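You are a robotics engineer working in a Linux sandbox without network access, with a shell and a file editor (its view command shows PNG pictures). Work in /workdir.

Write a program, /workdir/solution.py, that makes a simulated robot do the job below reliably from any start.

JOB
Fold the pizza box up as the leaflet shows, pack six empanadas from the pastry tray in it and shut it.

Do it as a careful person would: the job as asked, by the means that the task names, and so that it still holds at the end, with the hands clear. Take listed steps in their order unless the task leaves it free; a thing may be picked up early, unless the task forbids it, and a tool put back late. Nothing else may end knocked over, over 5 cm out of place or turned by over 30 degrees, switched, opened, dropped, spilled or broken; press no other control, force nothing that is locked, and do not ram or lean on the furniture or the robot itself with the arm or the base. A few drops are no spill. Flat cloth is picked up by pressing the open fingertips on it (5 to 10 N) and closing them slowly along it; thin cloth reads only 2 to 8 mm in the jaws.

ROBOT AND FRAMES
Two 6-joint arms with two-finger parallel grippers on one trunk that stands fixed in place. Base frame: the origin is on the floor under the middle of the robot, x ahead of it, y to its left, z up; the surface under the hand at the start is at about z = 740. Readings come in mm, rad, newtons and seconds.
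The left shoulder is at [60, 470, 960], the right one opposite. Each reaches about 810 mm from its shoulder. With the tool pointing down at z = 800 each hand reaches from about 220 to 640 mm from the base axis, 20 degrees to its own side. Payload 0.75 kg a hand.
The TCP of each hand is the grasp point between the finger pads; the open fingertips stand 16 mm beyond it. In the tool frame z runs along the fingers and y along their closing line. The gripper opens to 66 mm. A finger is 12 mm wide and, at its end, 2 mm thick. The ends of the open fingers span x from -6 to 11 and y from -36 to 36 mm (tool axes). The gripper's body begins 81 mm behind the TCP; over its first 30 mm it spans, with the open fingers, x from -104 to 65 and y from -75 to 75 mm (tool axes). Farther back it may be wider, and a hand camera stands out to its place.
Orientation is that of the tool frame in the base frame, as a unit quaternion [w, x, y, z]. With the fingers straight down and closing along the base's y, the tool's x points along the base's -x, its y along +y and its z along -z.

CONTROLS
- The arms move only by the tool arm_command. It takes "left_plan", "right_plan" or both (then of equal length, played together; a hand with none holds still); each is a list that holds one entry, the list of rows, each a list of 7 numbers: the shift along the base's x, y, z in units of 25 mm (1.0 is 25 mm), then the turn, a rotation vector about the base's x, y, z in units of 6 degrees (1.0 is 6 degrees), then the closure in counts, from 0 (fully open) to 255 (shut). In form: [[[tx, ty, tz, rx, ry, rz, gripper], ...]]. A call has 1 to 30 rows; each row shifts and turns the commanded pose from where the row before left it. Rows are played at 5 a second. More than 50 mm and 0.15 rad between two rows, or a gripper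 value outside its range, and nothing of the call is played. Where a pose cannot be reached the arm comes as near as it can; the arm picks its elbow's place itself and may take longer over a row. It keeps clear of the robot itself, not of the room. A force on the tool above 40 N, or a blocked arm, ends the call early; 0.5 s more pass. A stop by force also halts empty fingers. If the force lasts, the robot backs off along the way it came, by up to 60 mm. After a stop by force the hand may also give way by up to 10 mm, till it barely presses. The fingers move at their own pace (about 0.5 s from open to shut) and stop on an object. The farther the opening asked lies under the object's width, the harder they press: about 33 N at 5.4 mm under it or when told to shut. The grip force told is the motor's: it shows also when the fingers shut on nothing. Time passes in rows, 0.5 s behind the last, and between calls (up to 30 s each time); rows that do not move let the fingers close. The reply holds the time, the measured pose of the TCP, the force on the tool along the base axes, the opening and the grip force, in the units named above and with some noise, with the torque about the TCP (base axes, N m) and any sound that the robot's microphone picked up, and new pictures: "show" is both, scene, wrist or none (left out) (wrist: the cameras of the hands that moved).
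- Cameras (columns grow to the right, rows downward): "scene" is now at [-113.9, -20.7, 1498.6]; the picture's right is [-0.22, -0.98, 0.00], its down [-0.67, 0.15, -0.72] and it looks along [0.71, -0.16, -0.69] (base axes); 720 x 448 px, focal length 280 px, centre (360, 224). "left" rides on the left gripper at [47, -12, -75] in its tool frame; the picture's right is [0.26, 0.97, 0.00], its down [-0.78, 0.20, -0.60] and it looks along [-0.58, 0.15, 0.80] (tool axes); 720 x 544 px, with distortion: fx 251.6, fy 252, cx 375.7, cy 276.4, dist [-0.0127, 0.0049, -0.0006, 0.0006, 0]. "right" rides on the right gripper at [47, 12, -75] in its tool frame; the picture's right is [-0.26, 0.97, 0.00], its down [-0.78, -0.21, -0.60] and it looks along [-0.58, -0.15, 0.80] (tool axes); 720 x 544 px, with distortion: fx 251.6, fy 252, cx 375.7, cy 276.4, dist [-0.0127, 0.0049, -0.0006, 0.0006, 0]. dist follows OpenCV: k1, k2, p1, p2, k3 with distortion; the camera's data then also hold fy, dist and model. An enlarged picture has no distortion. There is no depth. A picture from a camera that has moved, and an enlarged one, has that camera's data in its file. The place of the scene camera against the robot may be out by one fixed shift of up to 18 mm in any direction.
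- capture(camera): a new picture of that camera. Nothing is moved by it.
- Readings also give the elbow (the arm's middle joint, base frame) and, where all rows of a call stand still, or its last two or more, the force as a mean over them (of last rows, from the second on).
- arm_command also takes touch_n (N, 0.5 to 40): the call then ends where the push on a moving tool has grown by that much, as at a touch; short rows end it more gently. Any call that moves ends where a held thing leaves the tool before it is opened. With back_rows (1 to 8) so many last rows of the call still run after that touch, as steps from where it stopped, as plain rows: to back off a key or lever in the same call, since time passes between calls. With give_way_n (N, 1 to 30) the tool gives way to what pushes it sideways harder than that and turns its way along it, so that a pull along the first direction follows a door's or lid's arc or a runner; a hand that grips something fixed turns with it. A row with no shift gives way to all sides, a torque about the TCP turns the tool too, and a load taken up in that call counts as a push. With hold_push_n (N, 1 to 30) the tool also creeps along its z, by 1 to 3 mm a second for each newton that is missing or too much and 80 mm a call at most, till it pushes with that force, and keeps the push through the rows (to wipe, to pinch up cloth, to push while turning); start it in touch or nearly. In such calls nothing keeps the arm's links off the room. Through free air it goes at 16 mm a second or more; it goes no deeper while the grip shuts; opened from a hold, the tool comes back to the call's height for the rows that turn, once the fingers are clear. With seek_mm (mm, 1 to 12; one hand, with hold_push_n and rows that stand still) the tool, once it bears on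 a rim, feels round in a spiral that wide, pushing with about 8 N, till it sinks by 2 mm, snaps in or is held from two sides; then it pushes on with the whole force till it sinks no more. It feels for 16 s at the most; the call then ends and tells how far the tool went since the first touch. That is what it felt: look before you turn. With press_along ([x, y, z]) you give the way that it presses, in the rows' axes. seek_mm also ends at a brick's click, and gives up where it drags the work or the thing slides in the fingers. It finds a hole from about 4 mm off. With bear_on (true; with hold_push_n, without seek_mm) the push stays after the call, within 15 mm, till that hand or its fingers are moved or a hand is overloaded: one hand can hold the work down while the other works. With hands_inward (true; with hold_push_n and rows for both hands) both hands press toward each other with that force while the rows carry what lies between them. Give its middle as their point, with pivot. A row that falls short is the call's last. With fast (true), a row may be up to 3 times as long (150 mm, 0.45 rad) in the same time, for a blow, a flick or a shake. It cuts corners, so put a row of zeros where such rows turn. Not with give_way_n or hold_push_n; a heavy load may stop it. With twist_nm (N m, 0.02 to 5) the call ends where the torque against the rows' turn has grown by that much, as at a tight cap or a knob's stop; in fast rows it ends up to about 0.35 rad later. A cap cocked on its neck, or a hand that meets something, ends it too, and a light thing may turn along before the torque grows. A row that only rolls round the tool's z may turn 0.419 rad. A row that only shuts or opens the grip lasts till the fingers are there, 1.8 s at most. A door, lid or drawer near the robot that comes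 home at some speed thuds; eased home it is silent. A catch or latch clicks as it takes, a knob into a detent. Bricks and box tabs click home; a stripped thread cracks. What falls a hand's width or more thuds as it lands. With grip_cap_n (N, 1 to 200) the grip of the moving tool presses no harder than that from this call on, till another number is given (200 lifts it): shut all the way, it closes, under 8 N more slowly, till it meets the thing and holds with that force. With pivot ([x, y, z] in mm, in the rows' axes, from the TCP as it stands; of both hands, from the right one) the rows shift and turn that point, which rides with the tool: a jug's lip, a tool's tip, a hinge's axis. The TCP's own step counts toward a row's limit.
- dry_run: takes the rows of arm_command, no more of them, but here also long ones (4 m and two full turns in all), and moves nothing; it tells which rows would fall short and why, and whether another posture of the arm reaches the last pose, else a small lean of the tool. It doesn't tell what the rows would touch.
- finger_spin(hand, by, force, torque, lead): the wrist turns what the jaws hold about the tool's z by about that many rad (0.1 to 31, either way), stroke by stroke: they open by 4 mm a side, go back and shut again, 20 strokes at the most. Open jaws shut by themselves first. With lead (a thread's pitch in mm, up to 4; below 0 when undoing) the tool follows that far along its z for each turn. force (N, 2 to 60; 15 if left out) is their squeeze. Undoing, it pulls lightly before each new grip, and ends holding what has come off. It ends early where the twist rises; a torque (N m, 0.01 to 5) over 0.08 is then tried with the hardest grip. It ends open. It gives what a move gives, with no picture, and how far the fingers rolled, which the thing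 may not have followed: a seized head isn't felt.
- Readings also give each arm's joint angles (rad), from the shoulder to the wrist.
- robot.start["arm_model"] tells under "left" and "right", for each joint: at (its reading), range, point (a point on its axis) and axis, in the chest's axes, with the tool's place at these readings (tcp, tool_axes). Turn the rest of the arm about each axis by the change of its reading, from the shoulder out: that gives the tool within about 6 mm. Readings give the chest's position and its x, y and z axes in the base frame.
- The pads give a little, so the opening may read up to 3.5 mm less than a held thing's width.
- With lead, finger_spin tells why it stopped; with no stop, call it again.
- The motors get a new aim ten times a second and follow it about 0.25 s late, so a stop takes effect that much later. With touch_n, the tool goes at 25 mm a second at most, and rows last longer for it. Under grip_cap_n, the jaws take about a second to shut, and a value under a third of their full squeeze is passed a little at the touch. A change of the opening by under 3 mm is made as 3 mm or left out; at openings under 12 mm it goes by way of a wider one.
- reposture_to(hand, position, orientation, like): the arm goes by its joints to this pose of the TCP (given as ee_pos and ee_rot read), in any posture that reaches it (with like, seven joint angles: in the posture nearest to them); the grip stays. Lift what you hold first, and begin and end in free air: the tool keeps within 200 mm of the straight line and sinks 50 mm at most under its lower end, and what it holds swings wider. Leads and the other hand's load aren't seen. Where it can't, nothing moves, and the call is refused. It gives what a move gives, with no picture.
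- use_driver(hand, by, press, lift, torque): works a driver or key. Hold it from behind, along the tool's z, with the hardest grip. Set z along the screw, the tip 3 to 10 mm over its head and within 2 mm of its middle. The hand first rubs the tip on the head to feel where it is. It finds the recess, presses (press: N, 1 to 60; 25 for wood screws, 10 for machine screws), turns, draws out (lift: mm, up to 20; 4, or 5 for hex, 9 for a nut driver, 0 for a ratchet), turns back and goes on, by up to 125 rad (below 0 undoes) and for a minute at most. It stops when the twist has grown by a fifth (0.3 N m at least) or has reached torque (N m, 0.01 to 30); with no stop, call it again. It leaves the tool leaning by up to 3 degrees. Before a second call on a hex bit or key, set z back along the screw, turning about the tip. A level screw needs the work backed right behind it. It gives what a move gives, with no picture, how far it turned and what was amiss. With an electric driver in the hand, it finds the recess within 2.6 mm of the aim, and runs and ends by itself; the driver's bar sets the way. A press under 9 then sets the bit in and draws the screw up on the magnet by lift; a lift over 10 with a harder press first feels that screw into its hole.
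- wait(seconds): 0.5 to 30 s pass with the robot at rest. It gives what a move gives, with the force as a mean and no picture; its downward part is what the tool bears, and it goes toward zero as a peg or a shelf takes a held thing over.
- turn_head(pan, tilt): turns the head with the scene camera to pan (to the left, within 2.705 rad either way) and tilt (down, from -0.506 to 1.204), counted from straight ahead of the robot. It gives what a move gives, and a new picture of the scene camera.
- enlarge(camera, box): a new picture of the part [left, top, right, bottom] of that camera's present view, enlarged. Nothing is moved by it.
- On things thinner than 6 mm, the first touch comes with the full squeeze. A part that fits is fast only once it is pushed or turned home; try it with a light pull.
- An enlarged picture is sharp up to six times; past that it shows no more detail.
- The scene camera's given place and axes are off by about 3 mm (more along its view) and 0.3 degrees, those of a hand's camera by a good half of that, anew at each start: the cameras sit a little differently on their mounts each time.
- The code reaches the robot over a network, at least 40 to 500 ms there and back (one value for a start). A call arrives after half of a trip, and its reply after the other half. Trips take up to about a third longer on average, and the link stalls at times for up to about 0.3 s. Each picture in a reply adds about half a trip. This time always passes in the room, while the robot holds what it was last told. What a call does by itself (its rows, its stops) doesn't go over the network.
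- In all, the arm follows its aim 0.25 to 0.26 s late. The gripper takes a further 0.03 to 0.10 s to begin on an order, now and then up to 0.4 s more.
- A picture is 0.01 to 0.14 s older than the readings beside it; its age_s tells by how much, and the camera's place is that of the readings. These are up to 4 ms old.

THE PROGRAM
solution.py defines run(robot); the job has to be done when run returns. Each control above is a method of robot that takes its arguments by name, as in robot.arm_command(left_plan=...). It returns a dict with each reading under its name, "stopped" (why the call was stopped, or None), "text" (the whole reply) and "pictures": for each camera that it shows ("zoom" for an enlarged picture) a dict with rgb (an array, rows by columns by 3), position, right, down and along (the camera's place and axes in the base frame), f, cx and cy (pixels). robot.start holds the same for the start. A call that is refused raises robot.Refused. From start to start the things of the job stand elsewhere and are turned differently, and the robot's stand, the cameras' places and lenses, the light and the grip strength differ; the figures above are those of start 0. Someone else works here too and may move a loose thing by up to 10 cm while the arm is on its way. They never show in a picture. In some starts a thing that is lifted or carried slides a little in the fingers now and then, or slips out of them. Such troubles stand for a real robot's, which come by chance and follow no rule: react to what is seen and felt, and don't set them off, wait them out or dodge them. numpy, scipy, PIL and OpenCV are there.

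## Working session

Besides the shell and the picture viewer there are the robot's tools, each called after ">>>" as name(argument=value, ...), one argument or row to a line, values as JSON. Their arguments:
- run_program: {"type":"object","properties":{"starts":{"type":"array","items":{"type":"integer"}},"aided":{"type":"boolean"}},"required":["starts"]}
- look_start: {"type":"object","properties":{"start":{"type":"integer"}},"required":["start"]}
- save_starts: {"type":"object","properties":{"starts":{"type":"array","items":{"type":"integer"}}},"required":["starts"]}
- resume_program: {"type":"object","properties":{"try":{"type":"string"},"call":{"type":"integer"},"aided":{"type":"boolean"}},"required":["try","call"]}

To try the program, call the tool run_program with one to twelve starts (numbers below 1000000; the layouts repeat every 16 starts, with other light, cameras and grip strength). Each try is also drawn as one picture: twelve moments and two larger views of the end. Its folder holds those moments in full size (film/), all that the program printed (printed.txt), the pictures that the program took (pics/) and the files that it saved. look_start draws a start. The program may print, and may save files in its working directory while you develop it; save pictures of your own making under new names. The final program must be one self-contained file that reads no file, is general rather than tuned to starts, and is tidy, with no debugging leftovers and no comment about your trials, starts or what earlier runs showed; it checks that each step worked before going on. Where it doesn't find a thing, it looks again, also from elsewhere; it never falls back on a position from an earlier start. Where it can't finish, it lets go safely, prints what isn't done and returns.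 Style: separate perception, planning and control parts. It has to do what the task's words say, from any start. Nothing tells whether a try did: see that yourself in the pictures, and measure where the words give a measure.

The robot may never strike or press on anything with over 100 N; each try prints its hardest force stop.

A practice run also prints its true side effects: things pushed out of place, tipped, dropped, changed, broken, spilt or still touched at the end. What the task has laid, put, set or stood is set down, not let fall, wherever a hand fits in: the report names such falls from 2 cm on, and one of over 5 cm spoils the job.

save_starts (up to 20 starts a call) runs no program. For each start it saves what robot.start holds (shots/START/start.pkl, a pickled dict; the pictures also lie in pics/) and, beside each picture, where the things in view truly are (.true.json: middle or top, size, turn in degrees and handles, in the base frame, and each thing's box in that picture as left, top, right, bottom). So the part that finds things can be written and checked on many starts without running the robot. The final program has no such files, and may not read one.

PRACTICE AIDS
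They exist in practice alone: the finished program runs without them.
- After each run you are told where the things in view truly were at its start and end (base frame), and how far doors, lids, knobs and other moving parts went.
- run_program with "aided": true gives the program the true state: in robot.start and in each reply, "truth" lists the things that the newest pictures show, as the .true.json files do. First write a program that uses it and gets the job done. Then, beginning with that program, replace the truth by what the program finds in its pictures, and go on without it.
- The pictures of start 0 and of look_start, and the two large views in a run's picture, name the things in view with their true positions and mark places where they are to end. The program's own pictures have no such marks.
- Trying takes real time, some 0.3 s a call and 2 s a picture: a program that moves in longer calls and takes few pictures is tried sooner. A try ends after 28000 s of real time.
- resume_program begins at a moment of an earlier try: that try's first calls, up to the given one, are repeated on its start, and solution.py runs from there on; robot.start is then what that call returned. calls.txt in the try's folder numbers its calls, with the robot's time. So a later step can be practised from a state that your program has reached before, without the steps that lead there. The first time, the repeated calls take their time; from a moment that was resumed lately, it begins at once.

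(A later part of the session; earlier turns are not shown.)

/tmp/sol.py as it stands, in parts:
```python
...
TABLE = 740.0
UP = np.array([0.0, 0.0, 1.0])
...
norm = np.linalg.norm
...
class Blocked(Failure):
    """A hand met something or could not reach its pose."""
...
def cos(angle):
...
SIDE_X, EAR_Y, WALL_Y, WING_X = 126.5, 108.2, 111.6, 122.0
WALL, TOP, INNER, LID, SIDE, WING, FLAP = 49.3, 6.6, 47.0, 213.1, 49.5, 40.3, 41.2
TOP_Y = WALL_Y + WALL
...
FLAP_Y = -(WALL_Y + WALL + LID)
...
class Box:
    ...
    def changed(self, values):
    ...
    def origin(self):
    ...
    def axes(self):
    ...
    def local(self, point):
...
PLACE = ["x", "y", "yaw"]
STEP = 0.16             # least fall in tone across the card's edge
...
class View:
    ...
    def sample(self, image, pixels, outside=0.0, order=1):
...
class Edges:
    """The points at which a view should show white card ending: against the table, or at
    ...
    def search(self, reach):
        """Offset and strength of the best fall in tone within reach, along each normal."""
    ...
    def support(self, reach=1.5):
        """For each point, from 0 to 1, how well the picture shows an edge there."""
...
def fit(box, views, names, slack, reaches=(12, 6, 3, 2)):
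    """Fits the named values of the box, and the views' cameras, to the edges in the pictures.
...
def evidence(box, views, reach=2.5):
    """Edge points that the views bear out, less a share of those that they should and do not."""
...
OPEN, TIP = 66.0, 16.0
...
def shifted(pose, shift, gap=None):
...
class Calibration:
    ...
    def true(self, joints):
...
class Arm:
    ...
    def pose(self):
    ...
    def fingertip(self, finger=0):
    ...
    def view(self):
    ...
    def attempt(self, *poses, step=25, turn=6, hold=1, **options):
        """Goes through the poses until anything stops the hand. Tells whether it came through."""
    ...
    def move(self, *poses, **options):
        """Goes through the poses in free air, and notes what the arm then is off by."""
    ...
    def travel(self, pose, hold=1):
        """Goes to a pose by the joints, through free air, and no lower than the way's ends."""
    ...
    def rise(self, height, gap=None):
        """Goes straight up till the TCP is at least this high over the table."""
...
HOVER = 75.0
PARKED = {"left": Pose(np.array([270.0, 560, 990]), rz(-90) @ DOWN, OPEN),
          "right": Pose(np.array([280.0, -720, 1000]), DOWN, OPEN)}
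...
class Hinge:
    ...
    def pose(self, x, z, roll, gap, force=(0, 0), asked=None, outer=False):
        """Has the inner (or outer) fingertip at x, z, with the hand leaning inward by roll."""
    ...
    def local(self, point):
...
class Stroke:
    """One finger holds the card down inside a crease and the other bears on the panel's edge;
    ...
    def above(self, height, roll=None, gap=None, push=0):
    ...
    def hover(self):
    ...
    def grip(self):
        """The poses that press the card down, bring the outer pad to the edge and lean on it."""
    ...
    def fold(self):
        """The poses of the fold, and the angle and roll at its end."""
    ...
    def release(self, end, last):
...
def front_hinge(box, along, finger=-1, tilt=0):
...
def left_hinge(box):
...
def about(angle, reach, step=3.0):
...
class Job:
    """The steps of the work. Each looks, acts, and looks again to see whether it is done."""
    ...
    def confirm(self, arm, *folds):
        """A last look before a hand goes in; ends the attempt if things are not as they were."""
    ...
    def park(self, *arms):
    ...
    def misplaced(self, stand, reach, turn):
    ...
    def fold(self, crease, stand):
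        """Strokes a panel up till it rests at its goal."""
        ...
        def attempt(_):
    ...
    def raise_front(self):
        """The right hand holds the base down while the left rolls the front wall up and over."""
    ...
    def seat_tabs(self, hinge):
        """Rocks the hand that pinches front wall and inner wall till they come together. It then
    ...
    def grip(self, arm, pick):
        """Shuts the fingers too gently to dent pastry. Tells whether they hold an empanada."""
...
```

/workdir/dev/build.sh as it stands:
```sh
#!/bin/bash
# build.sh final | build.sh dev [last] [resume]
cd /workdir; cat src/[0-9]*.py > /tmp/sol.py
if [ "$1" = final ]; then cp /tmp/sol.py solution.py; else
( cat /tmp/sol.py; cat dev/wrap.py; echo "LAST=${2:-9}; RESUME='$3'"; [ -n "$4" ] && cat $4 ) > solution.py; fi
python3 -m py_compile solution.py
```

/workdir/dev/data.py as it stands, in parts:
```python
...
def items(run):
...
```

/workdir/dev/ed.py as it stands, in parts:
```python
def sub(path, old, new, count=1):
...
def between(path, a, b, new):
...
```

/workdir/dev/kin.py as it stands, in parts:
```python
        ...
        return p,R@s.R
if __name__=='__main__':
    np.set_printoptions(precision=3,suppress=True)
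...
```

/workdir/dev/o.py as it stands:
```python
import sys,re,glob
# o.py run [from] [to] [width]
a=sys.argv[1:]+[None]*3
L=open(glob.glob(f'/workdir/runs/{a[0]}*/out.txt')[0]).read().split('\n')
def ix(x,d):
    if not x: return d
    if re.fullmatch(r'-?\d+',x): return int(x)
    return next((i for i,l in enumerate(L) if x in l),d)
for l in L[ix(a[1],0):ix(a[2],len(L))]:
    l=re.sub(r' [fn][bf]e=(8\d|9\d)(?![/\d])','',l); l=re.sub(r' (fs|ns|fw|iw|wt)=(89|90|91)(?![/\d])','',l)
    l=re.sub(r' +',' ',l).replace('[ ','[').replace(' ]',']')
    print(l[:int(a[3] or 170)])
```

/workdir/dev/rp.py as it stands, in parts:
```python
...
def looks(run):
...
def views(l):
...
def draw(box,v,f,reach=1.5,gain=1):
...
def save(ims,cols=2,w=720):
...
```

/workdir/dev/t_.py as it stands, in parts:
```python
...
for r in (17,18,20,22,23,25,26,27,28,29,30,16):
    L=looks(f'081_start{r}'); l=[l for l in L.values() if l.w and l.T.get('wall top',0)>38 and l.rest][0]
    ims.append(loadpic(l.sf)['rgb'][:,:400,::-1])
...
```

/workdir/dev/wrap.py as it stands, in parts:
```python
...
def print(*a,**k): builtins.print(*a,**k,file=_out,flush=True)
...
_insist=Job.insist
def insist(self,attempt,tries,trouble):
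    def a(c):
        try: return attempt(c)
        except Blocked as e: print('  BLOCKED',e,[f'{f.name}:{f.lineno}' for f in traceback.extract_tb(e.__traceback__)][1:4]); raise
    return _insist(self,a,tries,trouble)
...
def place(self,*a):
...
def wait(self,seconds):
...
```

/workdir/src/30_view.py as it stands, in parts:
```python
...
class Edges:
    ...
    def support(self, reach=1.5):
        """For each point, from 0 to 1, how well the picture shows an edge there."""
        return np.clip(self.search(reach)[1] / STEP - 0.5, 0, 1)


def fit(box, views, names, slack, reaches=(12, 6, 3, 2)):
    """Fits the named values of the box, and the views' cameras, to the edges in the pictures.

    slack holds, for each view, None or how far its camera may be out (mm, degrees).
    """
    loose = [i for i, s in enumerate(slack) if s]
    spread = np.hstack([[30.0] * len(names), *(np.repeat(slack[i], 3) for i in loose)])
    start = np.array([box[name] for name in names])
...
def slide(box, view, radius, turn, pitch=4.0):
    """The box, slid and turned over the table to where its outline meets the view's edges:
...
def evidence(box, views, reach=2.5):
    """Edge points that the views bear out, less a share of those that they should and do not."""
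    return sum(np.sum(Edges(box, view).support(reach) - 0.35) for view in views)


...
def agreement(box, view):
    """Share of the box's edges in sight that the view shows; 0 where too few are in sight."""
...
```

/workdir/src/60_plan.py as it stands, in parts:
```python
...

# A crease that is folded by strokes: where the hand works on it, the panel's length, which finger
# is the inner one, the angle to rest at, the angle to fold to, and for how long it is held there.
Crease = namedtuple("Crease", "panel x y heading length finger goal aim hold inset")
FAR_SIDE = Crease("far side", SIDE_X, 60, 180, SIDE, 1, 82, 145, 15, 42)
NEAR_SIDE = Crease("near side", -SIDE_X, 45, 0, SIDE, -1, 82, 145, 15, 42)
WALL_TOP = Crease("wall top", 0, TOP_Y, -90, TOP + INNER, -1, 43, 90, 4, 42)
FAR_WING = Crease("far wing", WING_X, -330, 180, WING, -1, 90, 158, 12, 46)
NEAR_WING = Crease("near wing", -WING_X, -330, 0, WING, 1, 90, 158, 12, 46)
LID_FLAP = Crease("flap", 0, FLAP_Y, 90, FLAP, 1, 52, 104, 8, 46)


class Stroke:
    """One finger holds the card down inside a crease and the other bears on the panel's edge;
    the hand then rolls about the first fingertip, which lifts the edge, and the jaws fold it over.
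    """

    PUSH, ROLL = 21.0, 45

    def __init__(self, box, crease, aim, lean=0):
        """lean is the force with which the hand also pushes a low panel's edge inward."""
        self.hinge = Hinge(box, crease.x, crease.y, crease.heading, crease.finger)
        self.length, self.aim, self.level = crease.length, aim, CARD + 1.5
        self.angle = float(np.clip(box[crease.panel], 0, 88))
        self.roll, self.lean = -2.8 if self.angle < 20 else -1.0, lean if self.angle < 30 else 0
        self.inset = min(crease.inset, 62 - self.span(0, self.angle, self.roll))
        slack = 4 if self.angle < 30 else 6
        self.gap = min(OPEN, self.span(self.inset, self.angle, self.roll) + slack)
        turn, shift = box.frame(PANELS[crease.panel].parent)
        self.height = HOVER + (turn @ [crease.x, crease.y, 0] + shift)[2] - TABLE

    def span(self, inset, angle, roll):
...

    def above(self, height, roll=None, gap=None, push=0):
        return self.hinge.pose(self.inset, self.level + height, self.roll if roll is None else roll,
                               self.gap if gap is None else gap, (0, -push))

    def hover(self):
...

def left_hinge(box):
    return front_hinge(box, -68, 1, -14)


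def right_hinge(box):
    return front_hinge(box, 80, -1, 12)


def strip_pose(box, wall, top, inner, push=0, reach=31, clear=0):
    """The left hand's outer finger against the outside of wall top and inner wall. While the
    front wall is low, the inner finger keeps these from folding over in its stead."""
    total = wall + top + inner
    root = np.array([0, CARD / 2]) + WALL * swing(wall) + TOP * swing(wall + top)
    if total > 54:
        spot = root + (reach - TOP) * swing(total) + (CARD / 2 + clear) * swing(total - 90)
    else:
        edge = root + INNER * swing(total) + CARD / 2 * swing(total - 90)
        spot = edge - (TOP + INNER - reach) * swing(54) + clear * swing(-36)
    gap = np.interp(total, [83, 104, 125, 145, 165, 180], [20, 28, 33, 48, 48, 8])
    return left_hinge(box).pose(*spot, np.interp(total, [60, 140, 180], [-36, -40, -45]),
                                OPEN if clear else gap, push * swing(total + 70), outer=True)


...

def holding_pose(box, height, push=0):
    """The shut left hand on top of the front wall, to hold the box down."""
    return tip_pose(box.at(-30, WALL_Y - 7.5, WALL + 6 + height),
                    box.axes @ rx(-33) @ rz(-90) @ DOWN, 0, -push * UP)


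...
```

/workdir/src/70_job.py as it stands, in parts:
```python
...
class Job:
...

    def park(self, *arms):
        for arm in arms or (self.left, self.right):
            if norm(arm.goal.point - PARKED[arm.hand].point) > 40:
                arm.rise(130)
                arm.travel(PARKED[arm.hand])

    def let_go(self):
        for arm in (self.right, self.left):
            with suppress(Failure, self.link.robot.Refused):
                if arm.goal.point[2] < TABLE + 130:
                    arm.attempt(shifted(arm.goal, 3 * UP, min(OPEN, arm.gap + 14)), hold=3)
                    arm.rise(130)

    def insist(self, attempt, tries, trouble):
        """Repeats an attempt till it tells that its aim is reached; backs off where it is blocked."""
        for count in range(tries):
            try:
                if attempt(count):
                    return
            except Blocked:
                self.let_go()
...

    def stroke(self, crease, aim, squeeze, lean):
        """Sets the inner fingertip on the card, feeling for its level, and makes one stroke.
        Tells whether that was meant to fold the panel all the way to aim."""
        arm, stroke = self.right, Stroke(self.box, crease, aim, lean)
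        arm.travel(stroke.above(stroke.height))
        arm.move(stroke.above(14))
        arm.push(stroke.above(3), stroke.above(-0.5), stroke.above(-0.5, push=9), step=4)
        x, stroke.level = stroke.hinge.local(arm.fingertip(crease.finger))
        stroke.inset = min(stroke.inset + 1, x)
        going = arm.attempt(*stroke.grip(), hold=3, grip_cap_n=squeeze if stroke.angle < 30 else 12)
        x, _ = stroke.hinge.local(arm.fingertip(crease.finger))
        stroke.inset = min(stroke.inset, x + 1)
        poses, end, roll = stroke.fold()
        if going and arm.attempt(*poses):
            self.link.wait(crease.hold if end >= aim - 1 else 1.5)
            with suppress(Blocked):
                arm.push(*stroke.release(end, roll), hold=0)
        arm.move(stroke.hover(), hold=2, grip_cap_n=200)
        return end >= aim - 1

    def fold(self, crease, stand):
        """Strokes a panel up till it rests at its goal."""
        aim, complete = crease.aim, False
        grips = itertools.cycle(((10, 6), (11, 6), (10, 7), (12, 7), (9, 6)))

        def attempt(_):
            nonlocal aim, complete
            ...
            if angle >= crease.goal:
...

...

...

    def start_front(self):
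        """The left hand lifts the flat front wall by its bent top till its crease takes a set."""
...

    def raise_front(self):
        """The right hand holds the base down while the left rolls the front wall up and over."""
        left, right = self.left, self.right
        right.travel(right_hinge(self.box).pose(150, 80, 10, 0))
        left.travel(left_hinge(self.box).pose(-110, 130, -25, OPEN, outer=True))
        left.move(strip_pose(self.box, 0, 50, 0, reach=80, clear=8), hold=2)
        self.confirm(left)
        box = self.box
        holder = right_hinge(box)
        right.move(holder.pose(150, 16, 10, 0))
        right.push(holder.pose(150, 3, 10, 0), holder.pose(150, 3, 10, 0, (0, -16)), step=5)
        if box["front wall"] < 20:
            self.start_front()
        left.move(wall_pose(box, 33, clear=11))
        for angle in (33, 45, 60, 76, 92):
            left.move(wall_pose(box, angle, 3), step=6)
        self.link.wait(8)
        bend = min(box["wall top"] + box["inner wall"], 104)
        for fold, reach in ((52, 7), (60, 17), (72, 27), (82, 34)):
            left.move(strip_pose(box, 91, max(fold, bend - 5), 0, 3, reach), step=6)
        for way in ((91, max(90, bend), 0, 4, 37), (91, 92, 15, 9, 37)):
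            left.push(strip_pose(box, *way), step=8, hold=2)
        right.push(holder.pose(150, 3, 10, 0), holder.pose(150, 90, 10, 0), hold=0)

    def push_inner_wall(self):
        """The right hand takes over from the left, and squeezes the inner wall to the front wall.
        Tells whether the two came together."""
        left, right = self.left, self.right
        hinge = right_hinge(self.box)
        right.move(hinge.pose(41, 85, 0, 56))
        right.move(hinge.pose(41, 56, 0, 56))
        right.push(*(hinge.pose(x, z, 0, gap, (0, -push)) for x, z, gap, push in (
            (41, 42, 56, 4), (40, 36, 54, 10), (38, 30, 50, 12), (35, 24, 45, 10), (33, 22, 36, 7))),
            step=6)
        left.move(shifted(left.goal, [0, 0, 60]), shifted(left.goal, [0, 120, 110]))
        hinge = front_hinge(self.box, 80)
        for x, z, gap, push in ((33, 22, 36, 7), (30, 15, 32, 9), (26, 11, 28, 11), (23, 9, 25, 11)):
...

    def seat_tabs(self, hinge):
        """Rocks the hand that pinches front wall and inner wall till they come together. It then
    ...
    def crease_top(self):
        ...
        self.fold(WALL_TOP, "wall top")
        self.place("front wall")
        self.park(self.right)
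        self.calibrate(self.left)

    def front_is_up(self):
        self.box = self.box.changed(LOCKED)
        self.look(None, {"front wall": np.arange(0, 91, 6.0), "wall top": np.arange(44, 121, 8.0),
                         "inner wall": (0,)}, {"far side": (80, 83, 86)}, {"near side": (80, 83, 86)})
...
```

View /workdir/v/s.png

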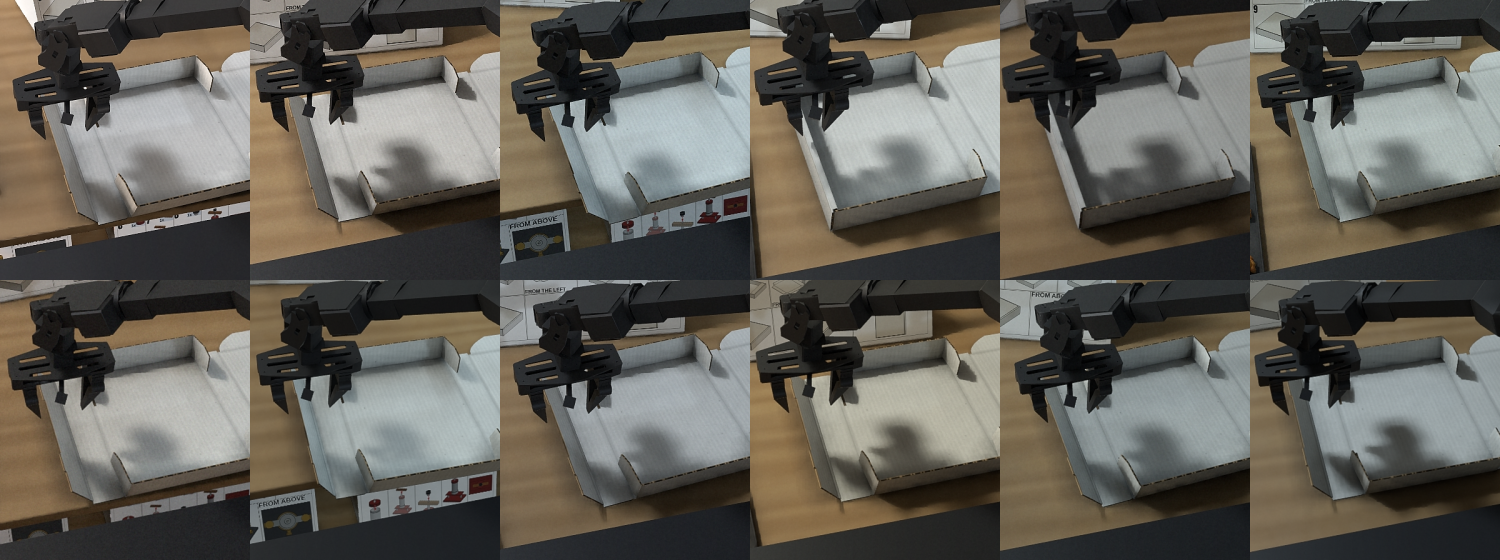

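```bash
cd /workdir/dev; cat > ev.py <<'E'
from rp import *
from multiprocessing import Pool
def falls(e,img,reach):
    offsets = np.arange(-reach - 1.5, reach + 1.6, 0.5)
    line = e.pixels[:, None] + offsets[:, None] * e.normal[:, None]
    t=e.view.sample(img,line); return t[:, :-4] - t[:, 4:]
def variants(b,v):
    e=Edges(b,v); off,pk=e.search(2.5); s=np.clip(pk/STEP-.5,0,1)
    p=e.pixels+off[:,None]*e.normal
    out=[np.sum(s-.35)]
    for d,th in ((1.0,.05),(1.5,.06),(1.5,.1),(1.5,.16)):
        c=v.sample(v.chroma,p-d*e.normal)-v.sample(v.chroma,p+d*e.normal)
        out.append(np.sum(np.minimum(s,np.clip(c/th-.5,0,1))-.35))
    c=falls(e,v.chroma,2.5)[:,1:-1].max(axis=1) if len(p) else np.zeros(0)
    for th in (.1,.16,.24): out.append(np.sum(np.clip(c/th-.5,0,1)-.35))
    return np.array(out)
def job(r):
    R=[]
    for n,l in looks(r).items():
        if not l.rest or not l.rest[0] or not l.w or n>700: continue
        f=l.rest[0][-1] if 'ear' not in str(l.rest[0][0].keys()) else l.rest[0][0]
        if len(f)!=1: continue
        (name,c),=f.items()
        if len(c)<30 or name not in l.T: continue
        tr=l.T[name]+(0.87*l.T.get('inner wall',0) if name=='wall top' else 0)
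        if tr<10: continue
        V=views(l); E=np.array([sum(variants(l.after.changed({name:a}),v) for v in V) for a in c])
        good=abs(c-tr)<=4.5; bad=abs(c-tr)>10
        R.append((r,n,name,tr,E[good].max(0)-E[bad].max(0)))
    return R
if __name__=='__main__':
    R=sum(Pool(2).map(job,[f'081_start{r}' for r in (16,17,18,20,22,23,25,26,27,28,29,30)]),[])
    pickle.dump(R,open('/tmp/ev.pkl','wb'))
    for name in sorted({r[2] for r in R}):
        M=np.array([r[4] for r in R if r[2]==name]); print(f'{name:15}',len(M),'min',M.min(0).round(),'p10',np.percentile(M,10,0).round(),'med',np.median(M,0).round())
E
time python3 ev.py
```

```text
far back ear    12 min [19.  9. 10.  8.  7. 12. 11.  3.] p10 [20. 16. 15. 12. 10. 13. 12.  5.] med [24. 20. 20. 17. 13. 23. 18.  8.]
far front ear   12 min [ 2.  2.  1. -1. -4.  5.  3. -1.] p10 [ 8.  6.  5.  2. -1.  8.  5.  0.] med [12. 12. 11. 10.  7. 18. 14.  5.]
far side        63 min [ 5.  4.  3.  3.  2. -0.  1.  1.] p10 [22. 24. 24. 23. 23.  4. 10.  9.] med [36. 35. 35. 35. 36. 30. 28. 17.]
far wing        6 min [16. 16. 16. 16. 16.  0.  5.  9.] p10 [17. 16. 17. 16. 16.  4.  8.  9.] med [20. 20. 20. 19. 18. 15. 15. 13.]
flap            13 min [26. 27. 27. 27. 27.  5.  7.  7.] p10 [30. 30. 30. 30. 30.  5.  8.  9.] med [35. 36. 36. 36. 36. 25. 30. 25.]
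near back ear   12 min [10.  3.  2.  0. -2.  7. -0. -6.] p10 [13.  6.  6.  2. -1.  9.  3. -4.] med [16. 14. 13.  9.  3. 15.  6. -2.]
near front ear  12 min [ 8.  8.  8.  7.  8. 17. 14.  6.] p10 [ 9.  9.  9.  9.  8. 22. 16.  7.] med [17. 17. 17. 17. 13. 25. 18.  8.]
near side       61 min [ 34.  21.  18.  11.  -4.  17.  -7. -15.] p10 [53. 46. 43. 33. 22. 30. 16. -6.] med [72. 70. 68. 66. 58. 69. 59. 41.]
near wing       6 min [12. 11. 13. 12.  9. -0.  1.  3.] p10 [16. 16. 17. 16. 15.  2.  9.  8.] med [39. 38. 38. 37. 32. 42. 35. 17.]
wall top        45 min [-17.  19.  19.  18.  18.   3.   4.   2.] p10 [26. 32. 32. 31. 30. 10. 13.  9.] med [48. 48. 48. 48. 48. 56. 54. 24.]
real	1m15.693s
user	2m27.638s
sys	0m0.982s
```

```bash
cd /workdir; cp -r src src_081; cat > /tmp/e.py <<'E'
import sys; sys.path.insert(0,'dev')
from ed import *
sub('v','''        return np.clip(self.search(reach)[1] / STEP - 0.5, 0, 1)
''','''        return np.clip(self.search(reach)[1] / STEP - 0.5, 0, 1)

    def proof(self, reach):
        """The same, leaving out the edges of mere shade, across which the colour stays."""
        offsets, fall = self.search(reach)
        inside, outside = (self.view.sample(self.view.chroma,
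                                            self.pixels + (offsets[:, None] + side) * self.normal)
                           for side in (-1, 1))
        return np.clip(np.minimum(fall, 3.2 * (inside - outside)) / STEP - 0.5, 0, 1)
''')
sub('v','Edges(box, view).support(reach) - 0.35','Edges(box, view).proof(reach) - 0.35')
between('p','# A crease that is folded','class Stroke','''# A crease that is folded by strokes: where the hand works on it, the panel's length, which finger
# is the inner one, the angle to rest at, the angle to fold to, for how long it is held there,
# how far inside the crease the inner finger may stand, and how high the hand comes in.
Crease = namedtuple("Crease", "panel x y heading length finger goal aim hold inset hover",
                    defaults=(HOVER,))
FAR_SIDE = Crease("far side", SIDE_X, 60, 180, SIDE, 1, 82, 145, 15, 42)
NEAR_SIDE = Crease("near side", -SIDE_X, 45, 0, SIDE, -1, 82, 145, 15, 42)
WALL_TOP = Crease("wall top", 0, TOP_Y, -90, TOP + INNER, -1, 83, 148, 12, 42)
FRONT_WALL = Crease("front wall", 35, WALL_Y, -90, WALL + 3.5, -1, 44, 100, 8, 42, 100)
FAR_WING = Crease("far wing", WING_X, -330, 180, WING, -1, 90, 158, 12, 46)
NEAR_WING = Crease("near wing", -WING_X, -330, 0, WING, 1, 90, 158, 12, 46)
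LID_FLAP = Crease("flap", 0, FLAP_Y, 90, FLAP, 1, 52, 104, 8, 46)


''')
sub('p','''        self.height = HOVER + (turn @ [crease.x, crease.y, 0] + shift)[2] - TABLE
''','''        self.height = crease.hover + (turn @ [crease.x, crease.y, 0] + shift)[2] - TABLE
        strip = box["front wall"] + box["wall top"] if crease is FRONT_WALL else 180
        self.overhang = max(0, 5 + (TOP + INNER) * cos(strip))
''')
sub('p','''    def above(self, height, roll=None, gap=None, push=0):
        return self.hinge.pose(self.inset, self.level + height, self.roll if roll is None else roll,
                               self.gap if gap is None else gap, (0, -push))
''','''    def above(self, height, roll=None, gap=None, push=0, aside=0):
        return self.hinge.pose(self.inset + aside, self.level + height,
                               self.roll if roll is None else roll,
                               self.gap if gap is None else gap, (0, -push))
''')
between('p','def left_hinge','def holding_pose','''def left_hinge(box):
    return front_hinge(box, -55, 1, -14)


def right_hinge(box):
    return front_hinge(box, 80, -1, 12)


def pinning_pose(box, height, push=0, back=0):
    """The shut left hand on the folded-over top of the upright front wall, to keep it up."""
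    return left_hinge(box).pose(13 - back, WALL + 4 + height, -36, 0, (0.2 * push, -push))


''')
between('j','    def stroke(self, crease','    def fold(self, crease','''    def fold_over(self, stroke, squeeze):
        """Sets the inner fingertip on the card, feeling for its level, and folds the panel over.
        Gives the panel's angle and the hand's roll at the end, and whether the hand got there."""
        arm, finger = self.right, stroke.hinge.finger
        arm.travel(stroke.above(stroke.height, aside=-stroke.overhang))
        arm.move(stroke.above(15, aside=-stroke.overhang), stroke.above(14))
        arm.push(stroke.above(3), stroke.above(-0.5), stroke.above(-0.5, push=9), step=4)
        x, stroke.level = stroke.hinge.local(arm.fingertip(finger))
        stroke.inset = min(stroke.inset + 1, x)
        going = arm.attempt(*stroke.grip(), hold=3, grip_cap_n=squeeze)
        x, _ = stroke.hinge.local(arm.fingertip(finger))
        stroke.inset = min(stroke.inset, x + 1)
        poses, end, roll = stroke.fold()
        return end, roll, going and arm.attempt(*poses)

    def stroke(self, crease, aim, squeeze, lean):
        """Makes one stroke. Tells whether that was meant to fold the panel all the way to aim."""
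        arm, stroke = self.right, Stroke(self.box, crease, aim, lean)
        end, roll, through = self.fold_over(stroke, squeeze if stroke.angle < 30 else 12)
        if through:
            self.link.wait(crease.hold if end >= aim - 1 else 1.5)
            with suppress(Blocked):
                arm.push(*stroke.release(end, roll), hold=0)
        arm.move(stroke.hover(), hold=2, grip_cap_n=200)
        return end >= aim - 1

''')
between('j','    def start_front','    def seat_tabs','''    def raise_front(self):
        """The right hand folds the front wall upright and holds it till the left has it pinned."""
        left, right = self.left, self.right
        left.travel(pinning_pose(self.box, 80, back=130))
        self.confirm(right)
        stroke = Stroke(self.box, FRONT_WALL, FRONT_WALL.aim)
        _, roll, through = self.fold_over(stroke, 18)
        if not through:
            raise Blocked("the front wall has slipped")
        self.box = self.box.changed({"front wall": 90.0})
        left.move(pinning_pose(self.box, 45), hold=2)
        self.confirm(left, {"wall top": about(84, 9)})
        box = self.box
        left.move(pinning_pose(box, 12))
        left.push(pinning_pose(box, 0), pinning_pose(box, 0, 22), step=4, hold=2)
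        gap = min(OPEN, right.gap + 8)
        right.push(stroke.above(0, roll, gap, 12), stroke.above(0, roll, gap),
                   stroke.above(55, roll, gap, aside=57), hold=0, grip_cap_n=200)
        right.move(right_hinge(box).pose(41, 85, 0, 56))

    def push_inner_wall(self):
        """The right hand takes over from the left, and squeezes the inner wall to the front wall."""
        left, right = self.left, self.right
        hinge = right_hinge(self.box)
        right.move(hinge.pose(41, 56, 0, 56))
        right.push(*(hinge.pose(x, z, 0, gap, (0, -push)) for x, z, gap, push in (
            (41, 42, 56, 4), (40, 36, 50, 10), (38, 30, 42, 12), (35, 26, 37, 11))), step=6, hold=2)
        left.push(pinning_pose(self.box, 0), pinning_pose(self.box, 25, back=15),
                  pinning_pose(self.box, 90, back=130))
        hinge = front_hinge(self.box, 80)
        for x, z, gap, push in ((33, 22, 36, 7), (30, 15, 32, 9), (26, 11, 28, 11), (23, 9, 25, 11)):
            right.push(hinge.pose(x, z, 0, gap, (0, -push), gap - 3), step=6, turn=3, hold=2)
        right.push(hinge.pose(22, 9, 0, 23, (0, -10), 0), hold=4)
        self.seat_tabs(hinge)

''')
sub('j','"wall top": np.arange(44, 121, 8.0),','"wall top": np.arange(68, 133, 8.0),')
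sub('j','''                self.place("front wall")
                self.raise_front()
''','''                self.fold(FRONT_WALL, "front wall")
                if self.misplaced("front wall", 14, 5):
                    return False
                self.raise_front()
''')
between('j','    def park(self, *arms)','    def insist','''    def park(self, *arms):
        for arm in arms or (self.right, self.left):
            if norm(arm.goal.point - PARKED[arm.hand].point) > 40:
                self.let_go(arm)
                arm.rise(130)
                arm.travel(PARKED[arm.hand])

    def let_go(self, *arms):
        """Opens hands that are down at the work a little, draws them back and lifts them clear."""
        for arm in arms or (self.right, self.left):
            with suppress(Failure, self.link.robot.Refused):
                if arm.goal.point[2] < TABLE + 80:
                    loose = shifted(arm.goal, 3 * UP, min(OPEN, arm.gap + 14))
                    arm.push(loose, hold=3)
                    arm.push(shifted(loose, -60 * loose.axes[:, 2]))
            with suppress(Failure, self.link.robot.Refused):
                if arm.goal.point[2] < TABLE + 129:
                    arm.rise(130)

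''')
E
python3 /tmp/e.py; grep -n "raise_front\|start_front\|stroke" dev/wrap.py
(cat dev/y1.py; cat <<'E'
WATCH=('raise_front','push_inner_wall')
_ff=Job.fold_front
def ff(self):
    self.fold(WALL_TOP,"wall top"); _ff(self)
Job.fold_front=ff
E
) > /tmp/x.py; bash dev/build.sh dev 4 /workdir/runs/081_start27/ck3.pkl /tmp/x.py; cat src/40_things.py
```

```text
72:_wrapm('stroke',lambda s,a,r:print(f'  stroke {a[0].panel} aim {a[1]} sq {a[2]} full {r}'))
80:_wrapm('raise_front',lambda s,a,r:print('  raised',_all(s)))
121:    if seconds==8 and sys._getframe(1).f_code.co_name!='stroke': print('  holding',_all(D.job))
Empanada = namedtuple("Empanada", "centre yaw floor", defaults=(TABLE + 4,))


def patches(mask, grid, trim):
    """Outlines (x, y) of the patches of a mask over a table grid, less parts thinner than trim."""
    pitch = grid[0, 1, 0] - grid[0, 0, 0]
    disc = cv2.getStructuringElement(cv2.MORPH_ELLIPSE, (int(trim / pitch) | 1,) * 2)
    mask = cv2.morphologyEx(mask.astype(np.uint8), cv2.MORPH_OPEN, disc)
    outlines, links = cv2.findContours(mask, cv2.RETR_CCOMP, cv2.CHAIN_APPROX_NONE)
    return [(grid[0, 0, :2] + pitch * outline[:, 0]).astype(np.float32)
            for i, outline in enumerate(outlines) if links[0, i, 3] < 0]


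def find_empanadas(view, centre, half):
    """Empanadas in a square of the table, whether they lie on the tray, on card or on wood."""
    grid = table_grid(centre, half, 1.5, TABLE + 14)
    pixels = view.project(grid)
    chroma = view.sample(view.chroma, pixels)
    lit = view.sample(view.bright, pixels) > 0.25
    found = []
    for limit in (WARM, -0.45, -0.6, -0.7, -0.8):
        mask = binary_fill_holes((chroma < limit) & lit) if limit < WARM else (chroma < limit) & lit
        for outline in patches(mask, grid, 13):
            hull = cv2.convexHull(outline)
            m = cv2.moments(hull)
            if not 1700 < m["m00"] < 6000 or cv2.contourArea(outline) < 0.8 * m["m00"]:
                continue
            yaw = np.degrees(np.arctan2(2 * m["mu11"], m["mu20"] - m["mu02"])) / 2
            axes = rz(yaw)[:2, :2]
            low, high = (outline @ axes).min(axis=0), (outline @ axes).max(axis=0)
            length, width = high - low
            middle = axes @ (low + high) / 2
            deep = np.percentile(view.sample(view.chroma, view.project(
                np.c_[0.75 * outline + 0.25 * middle, np.full(len(outline), TABLE + 14)])), 25)
            if (72 < length < 118 and 26 < width < min(68, length / 1.4) and deep < -0.62
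                    and all(norm(middle - other.centre) > 30 for other in found)):
                found.append(Empanada(middle, float(yaw)))
    return found


def find_tray(view):
    """Outline (x, y) of the dark, oblong patch with the most empanadas on it, or None."""
    grid = table_grid((480, 100), 450, 3.0, TABLE + 8)
    pixels = view.project(grid)
    dark = (view.sample(view.bright, pixels, 1) < 0.55) & (view.sample(view.chroma, pixels) > WARM)
    dark &= grid[..., 0] > PLATE_SHADOW
    empanadas = find_empanadas(view, (480, 100), 450)
    best = (0, None)
    for outline in patches(dark, grid, 4):
        corners = cv2.boxPoints(cv2.minAreaRect(outline))
        count = sum(cv2.pointPolygonTest(corners, tuple(e.centre), False) > 0 for e in empanadas)
        if 30000 < cv2.contourArea(corners) < 85000 and count > best[0]:
            best = (count, corners)
    return best[1]


def find_room(view, box):
    """How far from the robot the table is free of white things such as the leaflet's stand."""
    grid = table_grid((700, -280), 330, 3.0, TABLE)
    pixels = view.project(grid)
    white = (view.sample(view.bright, pixels) > 0.6) & (view.sample(view.chroma, pixels) > WARM)
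    white = white.astype(np.uint8)
    for outline in box.outlines():
        cells = np.round((view.onto(outline, TABLE) - grid[0, 0])[:, :2] / 3.0).astype(np.int32)
        cv2.polylines(cv2.fillPoly(white, [cells], 0), [cells], True, 0, 5)
    return min([outline[:, 0].min() for outline in patches(white, grid, 15)
                if cv2.contourArea(outline) > 2500], default=np.inf)


def warm_share(view, centre, axes, half):
    """Share of a small level oblong in which the view shows pastry against card."""
    spots = np.array(list(itertools.product(*(np.linspace(-h, h, 7) for h in half), [0])))
    return np.mean(view.sample(view.chroma, view.project(centre + spots @ axes.T)) < WARM)
```

>>> resume_program(
  try="081_start27",
  call=411,
  aided=true,
)

```text
start 27: the program ran to its end; ended at 1372 s after 123 calls; force stops 2, the hardest at 66 N; side effects: none; picture: runs/082_start27/film.png
truly, at the start (base frame, mm): pizza box middle [484.0, -330.0, 741.0], turned 177.0 degrees; empanada middle [588.0, 171.0, 758.0], turned -89.0 degrees; pizza box inside top [484.0, -331.0, 743.0], turned 177.0 degrees; empanada middle [422.0, 175.0, 758.0], turned -87.0 degrees; empanada middle [505.0, 173.0, 758.0], turned -93.0 degrees; empanada middle [502.0, 57.0, 758.0], turned -88.0 degrees; empanada middle [419.0, 59.0, 758.0], turned -94.0 degrees; empanada middle [585.0, 55.0, 758.0], turned -95.0 degrees; pizza box front wall middle [492.0, -194.0, 741.0], turned to -0.0 degrees (shut 90.0, open 0.0); pizza box right side middle [334.0, -321.0, 741.0], turned to 0.0 degrees (shut 90.0, open 0.0); pizza box right front ear middle [342.0, -184.0, 741.0], turned to 0.0 degrees (shut 90.0, open 0.0); pizza box wall top middle [494.0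, -166.0, 741.0], turned to -0.0 degrees (shut 90.0, open 0.0); pizza box inner wall middle [496.0, -139.0, 741.0], turned to 0.0 degrees (shut 90.0, open 0.0); pizza box back wall middle [476.0, -466.0, 741.0], turned to -0.0 degrees (shut 90.0, open 0.0); pizza box right back ear middle [326.0, -456.0, 741.0], turned to 0.0 degrees (shut 90.0, open 0.0); pizza box left side middle [635.0, -339.0, 741.0], turned to 0.0 degrees (shut 90.0, open 0.0)
truly, at the end (base frame, mm): pizza box middle [391.0, -291.0, 742.0], turned 173.0 degrees; empanada middle [588.0, 171.0, 758.0], turned -89.0 degrees; pizza box inside top [391.0, -292.0, 743.0], turned 173.0 degrees; empanada middle [422.0, 175.0, 758.0], turned -87.0 degrees; empanada middle [505.0, 173.0, 758.0], turned -93.0 degrees; empanada middle [502.0, 57.0, 758.0], turned -88.0 degrees; empanada middle [419.0, 59.0, 758.0], turned -94.0 degrees; empanada middle [585.0, 55.0, 758.0], turned -95.0 degrees; pizza box lid flap middle [344.0, -682.0, 742.0], turned to 0.0 degrees (shut 90.0, open 0.0); pizza box lid middle [359.0, -556.0, 741.0], turned to 0.0 degrees (shut 90.0, open 0.0); pizza box right lid wing middle [218.0, -542.0, 742.0], turned to 0.1 degrees (shut 90.0, open 0.0); pizza box left lid wing middle [499.0, -577.0, 742.0], turned to 0.1 degrees (shut 90.0, open 0.0); pizza box back wall middle [375.0, -426.0, 741.0], turned to -0.0 degrees (shut 90.0, open 0.0); pizza box right back ear middle [274.0, -389.0, 771.0], turned to 82.6 degrees (shut 90.0, open 0.0); pizza box left back ear middle [481.0, -414.0, 771.0], turned to 82.2 degrees (shut 90.0, open 0.0)
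truly, parts that move: pizza box front wall turns from 90 (shut) to 0 (open) degrees: -0 at the start, -0.1 to 97.9 on the way, 57 at the end; pizza box right side turns from 90 (shut) to 0 (open) degrees: 0 at the start, 0 to 144 on the way, 79.1 at the end; pizza box right front ear turns from 90 (shut) to 0 (open) degrees: 0 at the start, -22.1 to 143.4 on the way, 84.7 at the end; pizza box wall top turns from 90 (shut) to 0 (open) degrees: -0 at the start, -0 to 129 on the way, 70 at the end; pizza box inner wall turns from 90 (shut) to 0 (open) degrees: 0 at the start, -1.1 to 34.8 on the way, 10.8 at the end; pizza box back wall turns from 90 (shut) to 0 (open) degrees: -0 at the start, -0.2 to 0.2 on the way, -0 at the end; pizza box right back ear turns from 90 (shut) to 0 (open) degrees: 0 at the start, -22.1 to 141.9 on the way, 82.6 at the end; pizza box left side turns from 90 (shut) to 0 (open) degrees: 0 at the start, 0 to 141.7 on the way, 79.1 at the end
```

```bash
cd /workdir; python3 dev/o.py 082_start27 0 200 200
```

```text
== folding the front wall up and over and locking its tabs
 look#3 409,-259,-1 e[3.5 2.9 -0.1] s0.73 
 look#7 414,-309,-1 e[23. 2.4 -0.3] s0.27 
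 look#14 395,-309,-1 e[3.9 2.8 0.] s0.68 
 placed wall top in 14
 look#18 394,-309,-1 e[3.8 2.6 -0.] s0.68 w0.77 [-0.1 0.6 -0.4] wt=57/41 WRONG
 stroke wall top aim 148 sq 10 full True
 look#29 393,-313,-1 e[3.6 3. 0.] s0.69 w0.67 [-2. -0.2 -2.1] wt=93/77 WRONG
 look#31 393,-313,-1 e[3.6 2.9 0.1] s0.72 
 look#35 407,-260,-1 e[3.6 2.8 -0.2] s0.69 
 placed front wall in 6
 look#38 407,-260,-1 e[3.4 2.7 -0.2] s0.73 w0.64 [0.3 -1. -1.4] fw=-0/0 
 stroke front wall aim 100 sq 10 full False
 look#49 406,-265,-1 e[3.9 2.7 0.1] s0.66 w0.58 [2.1 -0.3 -3.] fw=20/20 
 stroke front wall aim 100 sq 11 full False
 look#60 404,-272,-0 e[3.8 2.5 -0.] s0.69 w0.56 [0.9 1. -1.2] fw=37/39 
 stroke front wall aim 100 sq 10 full True
 look#71 402,-277,-0 e[3.2 2.6 -0.1] s0.59 w0.48 [-3.9 -1.2 9.1] fw=51/54 
 look#76 403,-277,-0 e[3.9 2.8 -0.1] s0.66 fw=54/54 wt=79/63 iw=-1/16 fs=81/80 ns=80/81 WRONG
 look#79 403,-277,-0 e[4. 2.7 -0.1] s0.63 
 look#83 406,-262,-0 e[4.2 2.8 -0.1] s0.63 
 placed front wall in 7
 look#86 405,-262,-0 e[4. 2.6 -0.2] s0.67 w0.69 [-1.3 0.1 2.8] fw=54/54 
 look#90 405,-262,-0 e[4. 2.5 -0.2] s0.66 w0.71 [0.5 -0. 0.5] 
 1558 l [-52. 99. 98.] [-52. 99. 98.] F [-4. 8. 2.] g 0.0 ffe=128 fs=74 fw=98 iw=14 nfe=140 ns=77 wt=53 [401.6 -264. -0.4]
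 look#99 402,-261,-0 e[0.8 2.7 0.3] s0.52 w0.66 [-0.4 1.5 0.2] wt=83/53 WRONG
 1561 l [-57. 99. 65.] [-57. 99. 65.] F [1. -1. 1.] g 0.0 ffe=128 fs=74 fw=98 iw=14 nfe=136 ns=76 wt=53 [401.6 -264.1 -0.4]
 1562 l [-57. 99. 56.] [-57. 99. 56.] F [-0. 3. 24.] g 0.0 ffe=128 fs=74 fw=98 iw=7 nfe=136 ns=76 wt=58 [401.6 -264.2 -0.4]
 1564 r [39. 65. 77.] [39. 22. 62.] F [4. 3. -2.] g 45.2 ffe=128 fs=76 fw=96 iw=4 nfe=125 ns=76 wt=64 [387.6 -276. -7.3]
 1566 r [81. 126. 85.] [82. 70. 85.] F [-6. -4. 1.] g 56.3 ffe=128 fs=77 fw=96 iw=5 nfe=126 ns=77 wt=64 [388.2 -276. -7.2]
 raised ffe=128 fs=77 fw=96 iw=5 nfe=126 ns=77 wt=64 [388.2 -276. -7.2]
 look#109 408,-270,-10 e[19.3 5.9 -3.1] s0.23 fw=91/96 wt=90/64 iw=90/5 fs=94/77 ns=84/77 WRONG
 look#121 412,-291,-10 e[20.4 -0.3 -2.6] s0.25 fw=53/57 wt=95/70 iw=0/11 fs=98/79 ns=89/79 WRONG
 look#122 412,-290,-10 e[20.9 0.7 -2.6] s0.30 fw=57/57 wt=83/70 iw=-9/11 fs=97/79 ns=84/79 WRONG
FAILED Failure('the box cannot be made out') ['ff:2009', 'fold_front:1649', 'insist:1941', 'insist:1436', 'a:1939', 'attempt:1643', 'front_is_up:1629', 'look:1357'] fs=79 fw=57 iw=11 ns=79 wt=70 [391.
END real 444 cpu 22
```

```bash
cd /workdir; sed -n '/^def fit/,/^def evidence/p' src/30_view.py; cd dev; cat > t_.py <<'E'
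from rp import *
L=looks('082_start27'); ims=[]
for n in (7,109,122):
    l=L[n]; s,w=views(l); print(n,l.before.origin,l.after.origin,l.true.origin)
    t=l.true.changed({'x':l.true['x']+3.8,'y':l.true['y']+2.7})
    ims+=[draw(l.after,s,l.sf),draw(t,s,l.sf)]; print(agreement(t,s),agreement(l.after,s)); b,sc=slide(l.before,s,120,30); print(b.origin,b['yaw'],sc)
save(ims,2,640)
E
python3 t_.py
```

```text
def fit(box, views, names, slack, reaches=(12, 6, 3, 2)):
    """Fits the named values of the box, and the views' cameras, to the edges in the pictures.

    slack holds, for each view, None or how far its camera may be out (mm, degrees).
    """
    loose = [i for i, s in enumerate(slack) if s]
    spread = np.hstack([[30.0] * len(names), *(np.repeat(slack[i], 3) for i in loose)])
    start = np.array([box[name] for name in names])

    def unpack(x):
        errors = dict(zip(loose, x[len(names):].reshape(-1, 6)))
        return (box.changed(dict(zip(names, start + x[:len(names)]))),
                [view.moved(errors[i]) if i in errors else view for i, view in enumerate(views)])

    x = np.zeros(len(spread))
    for reach in reaches:
        trial, cameras = unpack(x)
        edges = [Edges(trial, view, max(2.5, reach / 2)) for view in cameras]
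        found = [e.search(reach) for e in edges]

        def misfit(x):
            trial, cameras = unpack(x)
            return np.concatenate([
                (np.sum((view.project(e.points(trial)) - e.pixels) * e.normal, axis=1) - offset)
                [strength > STEP] for view, e, (offset, strength) in zip(cameras, edges, found)])

        error = misfit(x)
        slope = np.stack([(misfit(x + 0.01 * unit) - error) / 0.01 for unit in np.eye(len(x))], 1)
        step = np.zeros(len(x))
        for width in np.geomspace(reach, max(0.5, reach / 5), 5):
            weight = 0.2 / (1 + ((error + slope @ step) / width) ** 2) / max(0.5, reach / 5) ** 2
            step = -np.linalg.solve(slope.T @ (weight[:, None] * slope) + np.diag(spread ** -2),
                                    slope.T @ (weight * error) + x / spread ** 2)
        x = x + step
    return unpack(x)


def slide(box, view, radius, turn, pitch=4.0):
    """The box, slid and turned over the table to where its outline meets the view's edges:
    a few different places, the best one first."""
    level, size = TABLE + CARD, 480.0
    grid = table_grid(box.origin, size + radius, pitch, level)
    tone = view.sample(view.tone, view.project(grid))
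    valid = cv2.erode(view.shows(grid).astype(np.uint8), np.ones((3, 3), np.uint8))
    fall = -np.dstack(np.gradient(tone)[::-1]) * valid[..., None]
    fall = cv2.GaussianBlur(fall / (norm(fall, axis=2, keepdims=True) + STEP), (0, 0), 1.2)
    cells = int(size / pitch)
    peaks = []
    for change in np.arange(-turn, turn + 0.1, 2.0):
        trial = box.changed({"yaw": wrap(box["yaw"] + change)})
        points, along, out = Edges(trial, view).unmasked
        normal, _ = outward(lambda p: view.onto(p, level)[:, :2], points, along, out)
        cell = np.round((view.onto(points, level) - box.origin)[:, :2] / pitch).astype(int)
        inside = (abs(cell) <= cells).all(axis=1)
        stencil = np.zeros((2 * cells + 1, 2 * cells + 1, 2), np.float32)
        np.add.at(stencil, tuple((cell[inside] + cells).T[::-1]), normal[inside])
        match = cv2.matchTemplate(fall.astype(np.float32), stencil, cv2.TM_CCORR)
        for _ in range(3):
            _, score, _, (column, row) = cv2.minMaxLoc(match)
            x, y, _ = grid[row + cells, column + cells]
            peaks.append((score, trial.changed({"x": x, "y": y})))
            cv2.circle(match, (column, row), 2, -1e9, -1)
    places = []
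    for _, place in sorted(peaks, key=lambda peak: -peak[0]):
        if all(norm(place.origin - other.origin) > 7 for other in places):
            places.append(place)
    return places[:5]


def locate(box, view, radius, turn):
    """The box where a view from the head shows it, up to so far from where it was."""
    fitted = [fit(place, [view], PLACE, [None], (8, 4, 2))[0]
              for place in [box, *slide(box, view, radius, turn)]]
    return max(fitted, key=lambda place: evidence(place, [view]))


def evidence(box, views, reach=2.5):
7 [ 399.5 -284.4  740. ] [ 413.6 -309.2  740. ] [ 390.6 -311.6  740. ]
0.683152 0.27412194Traceback (most recent call last):
  File "/workdir/dev/t_.py", line 6, in <module>
    ims+=[draw(l.after,s,l.sf),draw(t,s,l.sf)]; print(agreement(t,s),agreement(l.after,s)); b,sc=slide(l.before,s,120,30); print(b.origin,b['yaw'],sc)
                                                                                            ^^^^
ValueError: too many values to unpack (expected 2)
```

View /workdir/v/s.png

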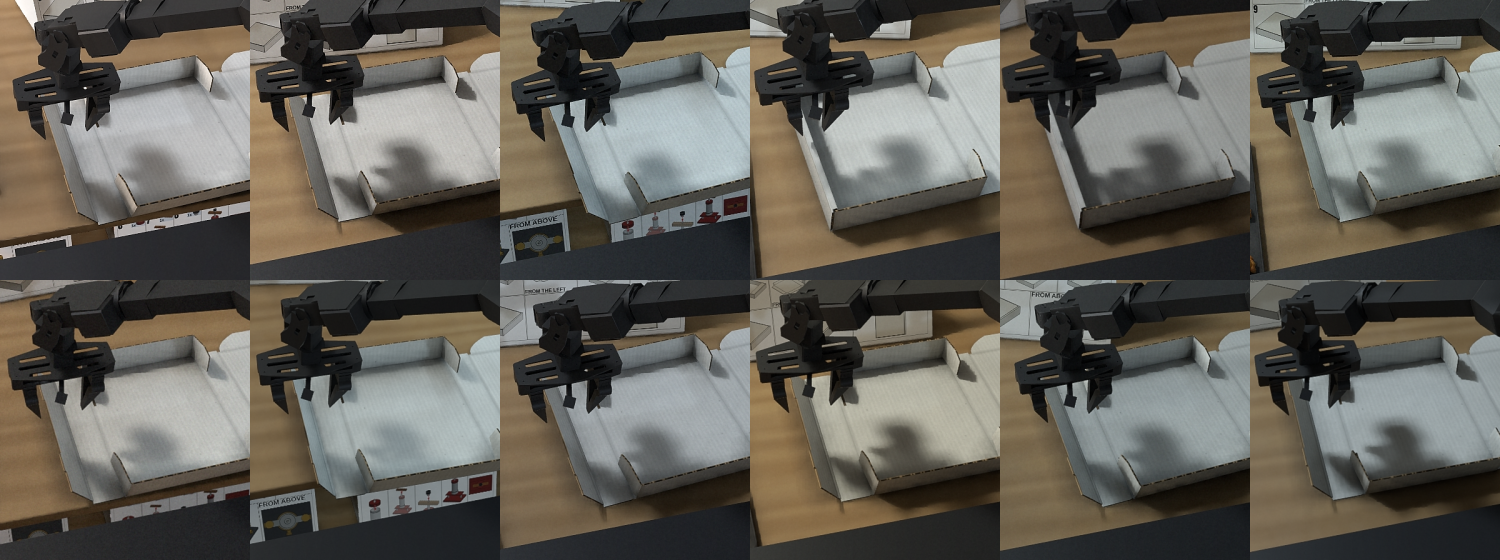

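```bash
cd /workdir/dev; cat > t_.py <<'E'
from rp import *
L=looks('082_start27'); ims=[]
for n in (7,109,122):
    l=L[n]; s,w=views(l); print(n,l.before.origin,l.after.origin,l.true.origin)
    t=l.true.changed({'x':l.true['x']+3.8,'y':l.true['y']+2.7})
    if n!=109: ims+=[draw(l.after,s,l.sf),draw(t,s,l.sf)]
    print(agreement(t,s),agreement(l.after,s))
    for b in slide(l.before,s,120,30):
        f=fit(b,[s],PLACE,[None],(8,4,2))[0]; print('  ',b.origin[:2],round(b['yaw']),'->',f.origin[:2],round(f['yaw']),round(evidence(f,[s])))
save(ims,2,520)
E
python3 t_.py
```

```text
7 [ 399.5 -284.4  740. ] [ 413.6 -309.2  740. ] [ 390.6 -311.6  740. ]
0.683152 0.27412194
   [ 415.5 -308.4] -3 -> [ 414.1 -309.4] -1 -6
   [ 383.5 -308.4] 1 -> [ 382.5 -307.8] 1 -15
   [ 415.5 -316.4] -5 -> [ 412.2 -310.9] -3 -37
   [ 423.5 -308.4] -7 -> [ 414.6 -307.2] -4 -42
   [ 379.5 -316.4] 1 -> [ 381.1 -310.7] 1 -22
109 [ 402.4 -261.3  740. ] [ 407.6 -270.   740. ] [ 388.2 -275.9  740. ]
0.56935376 0.23276193
   [ 414.4 -269.3] -12 -> [ 408.4 -270. ] -11 -22
   [ 410.4 -277.3] -12 -> [ 407.  -275.2] -10 -29
   [ 406.4 -265.3] -10 -> [ 406.8 -269.8] -10 -18
   [ 398.4 -277.3] -8 -> [ 399.7 -274.5] -9 -25
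   [ 422.4 -273.3] -14 -> [ 417.1 -268.9] -13 -64
122 [ 402.4 -261.3  740. ] [ 412.2 -290.   740. ] [ 391.3 -290.7  740. ]
0.6228746 0.30246365
   [ 414.4 -289.3] -10 -> [ 412.2 -289.8] -10 -11
   [ 418.4 -265.3] -10 -> [ 417.1 -266.7] -7 -16
   [ 414.4 -273.3] -10 -> [ 416.6 -266.8] -9 -38
   [ 422.4 -277.3] -12 -> [ 416.9 -270.6] -10 -51
   [ 410.4 -265.3] -8 -> [ 417.5 -266.2] -8 -20
```

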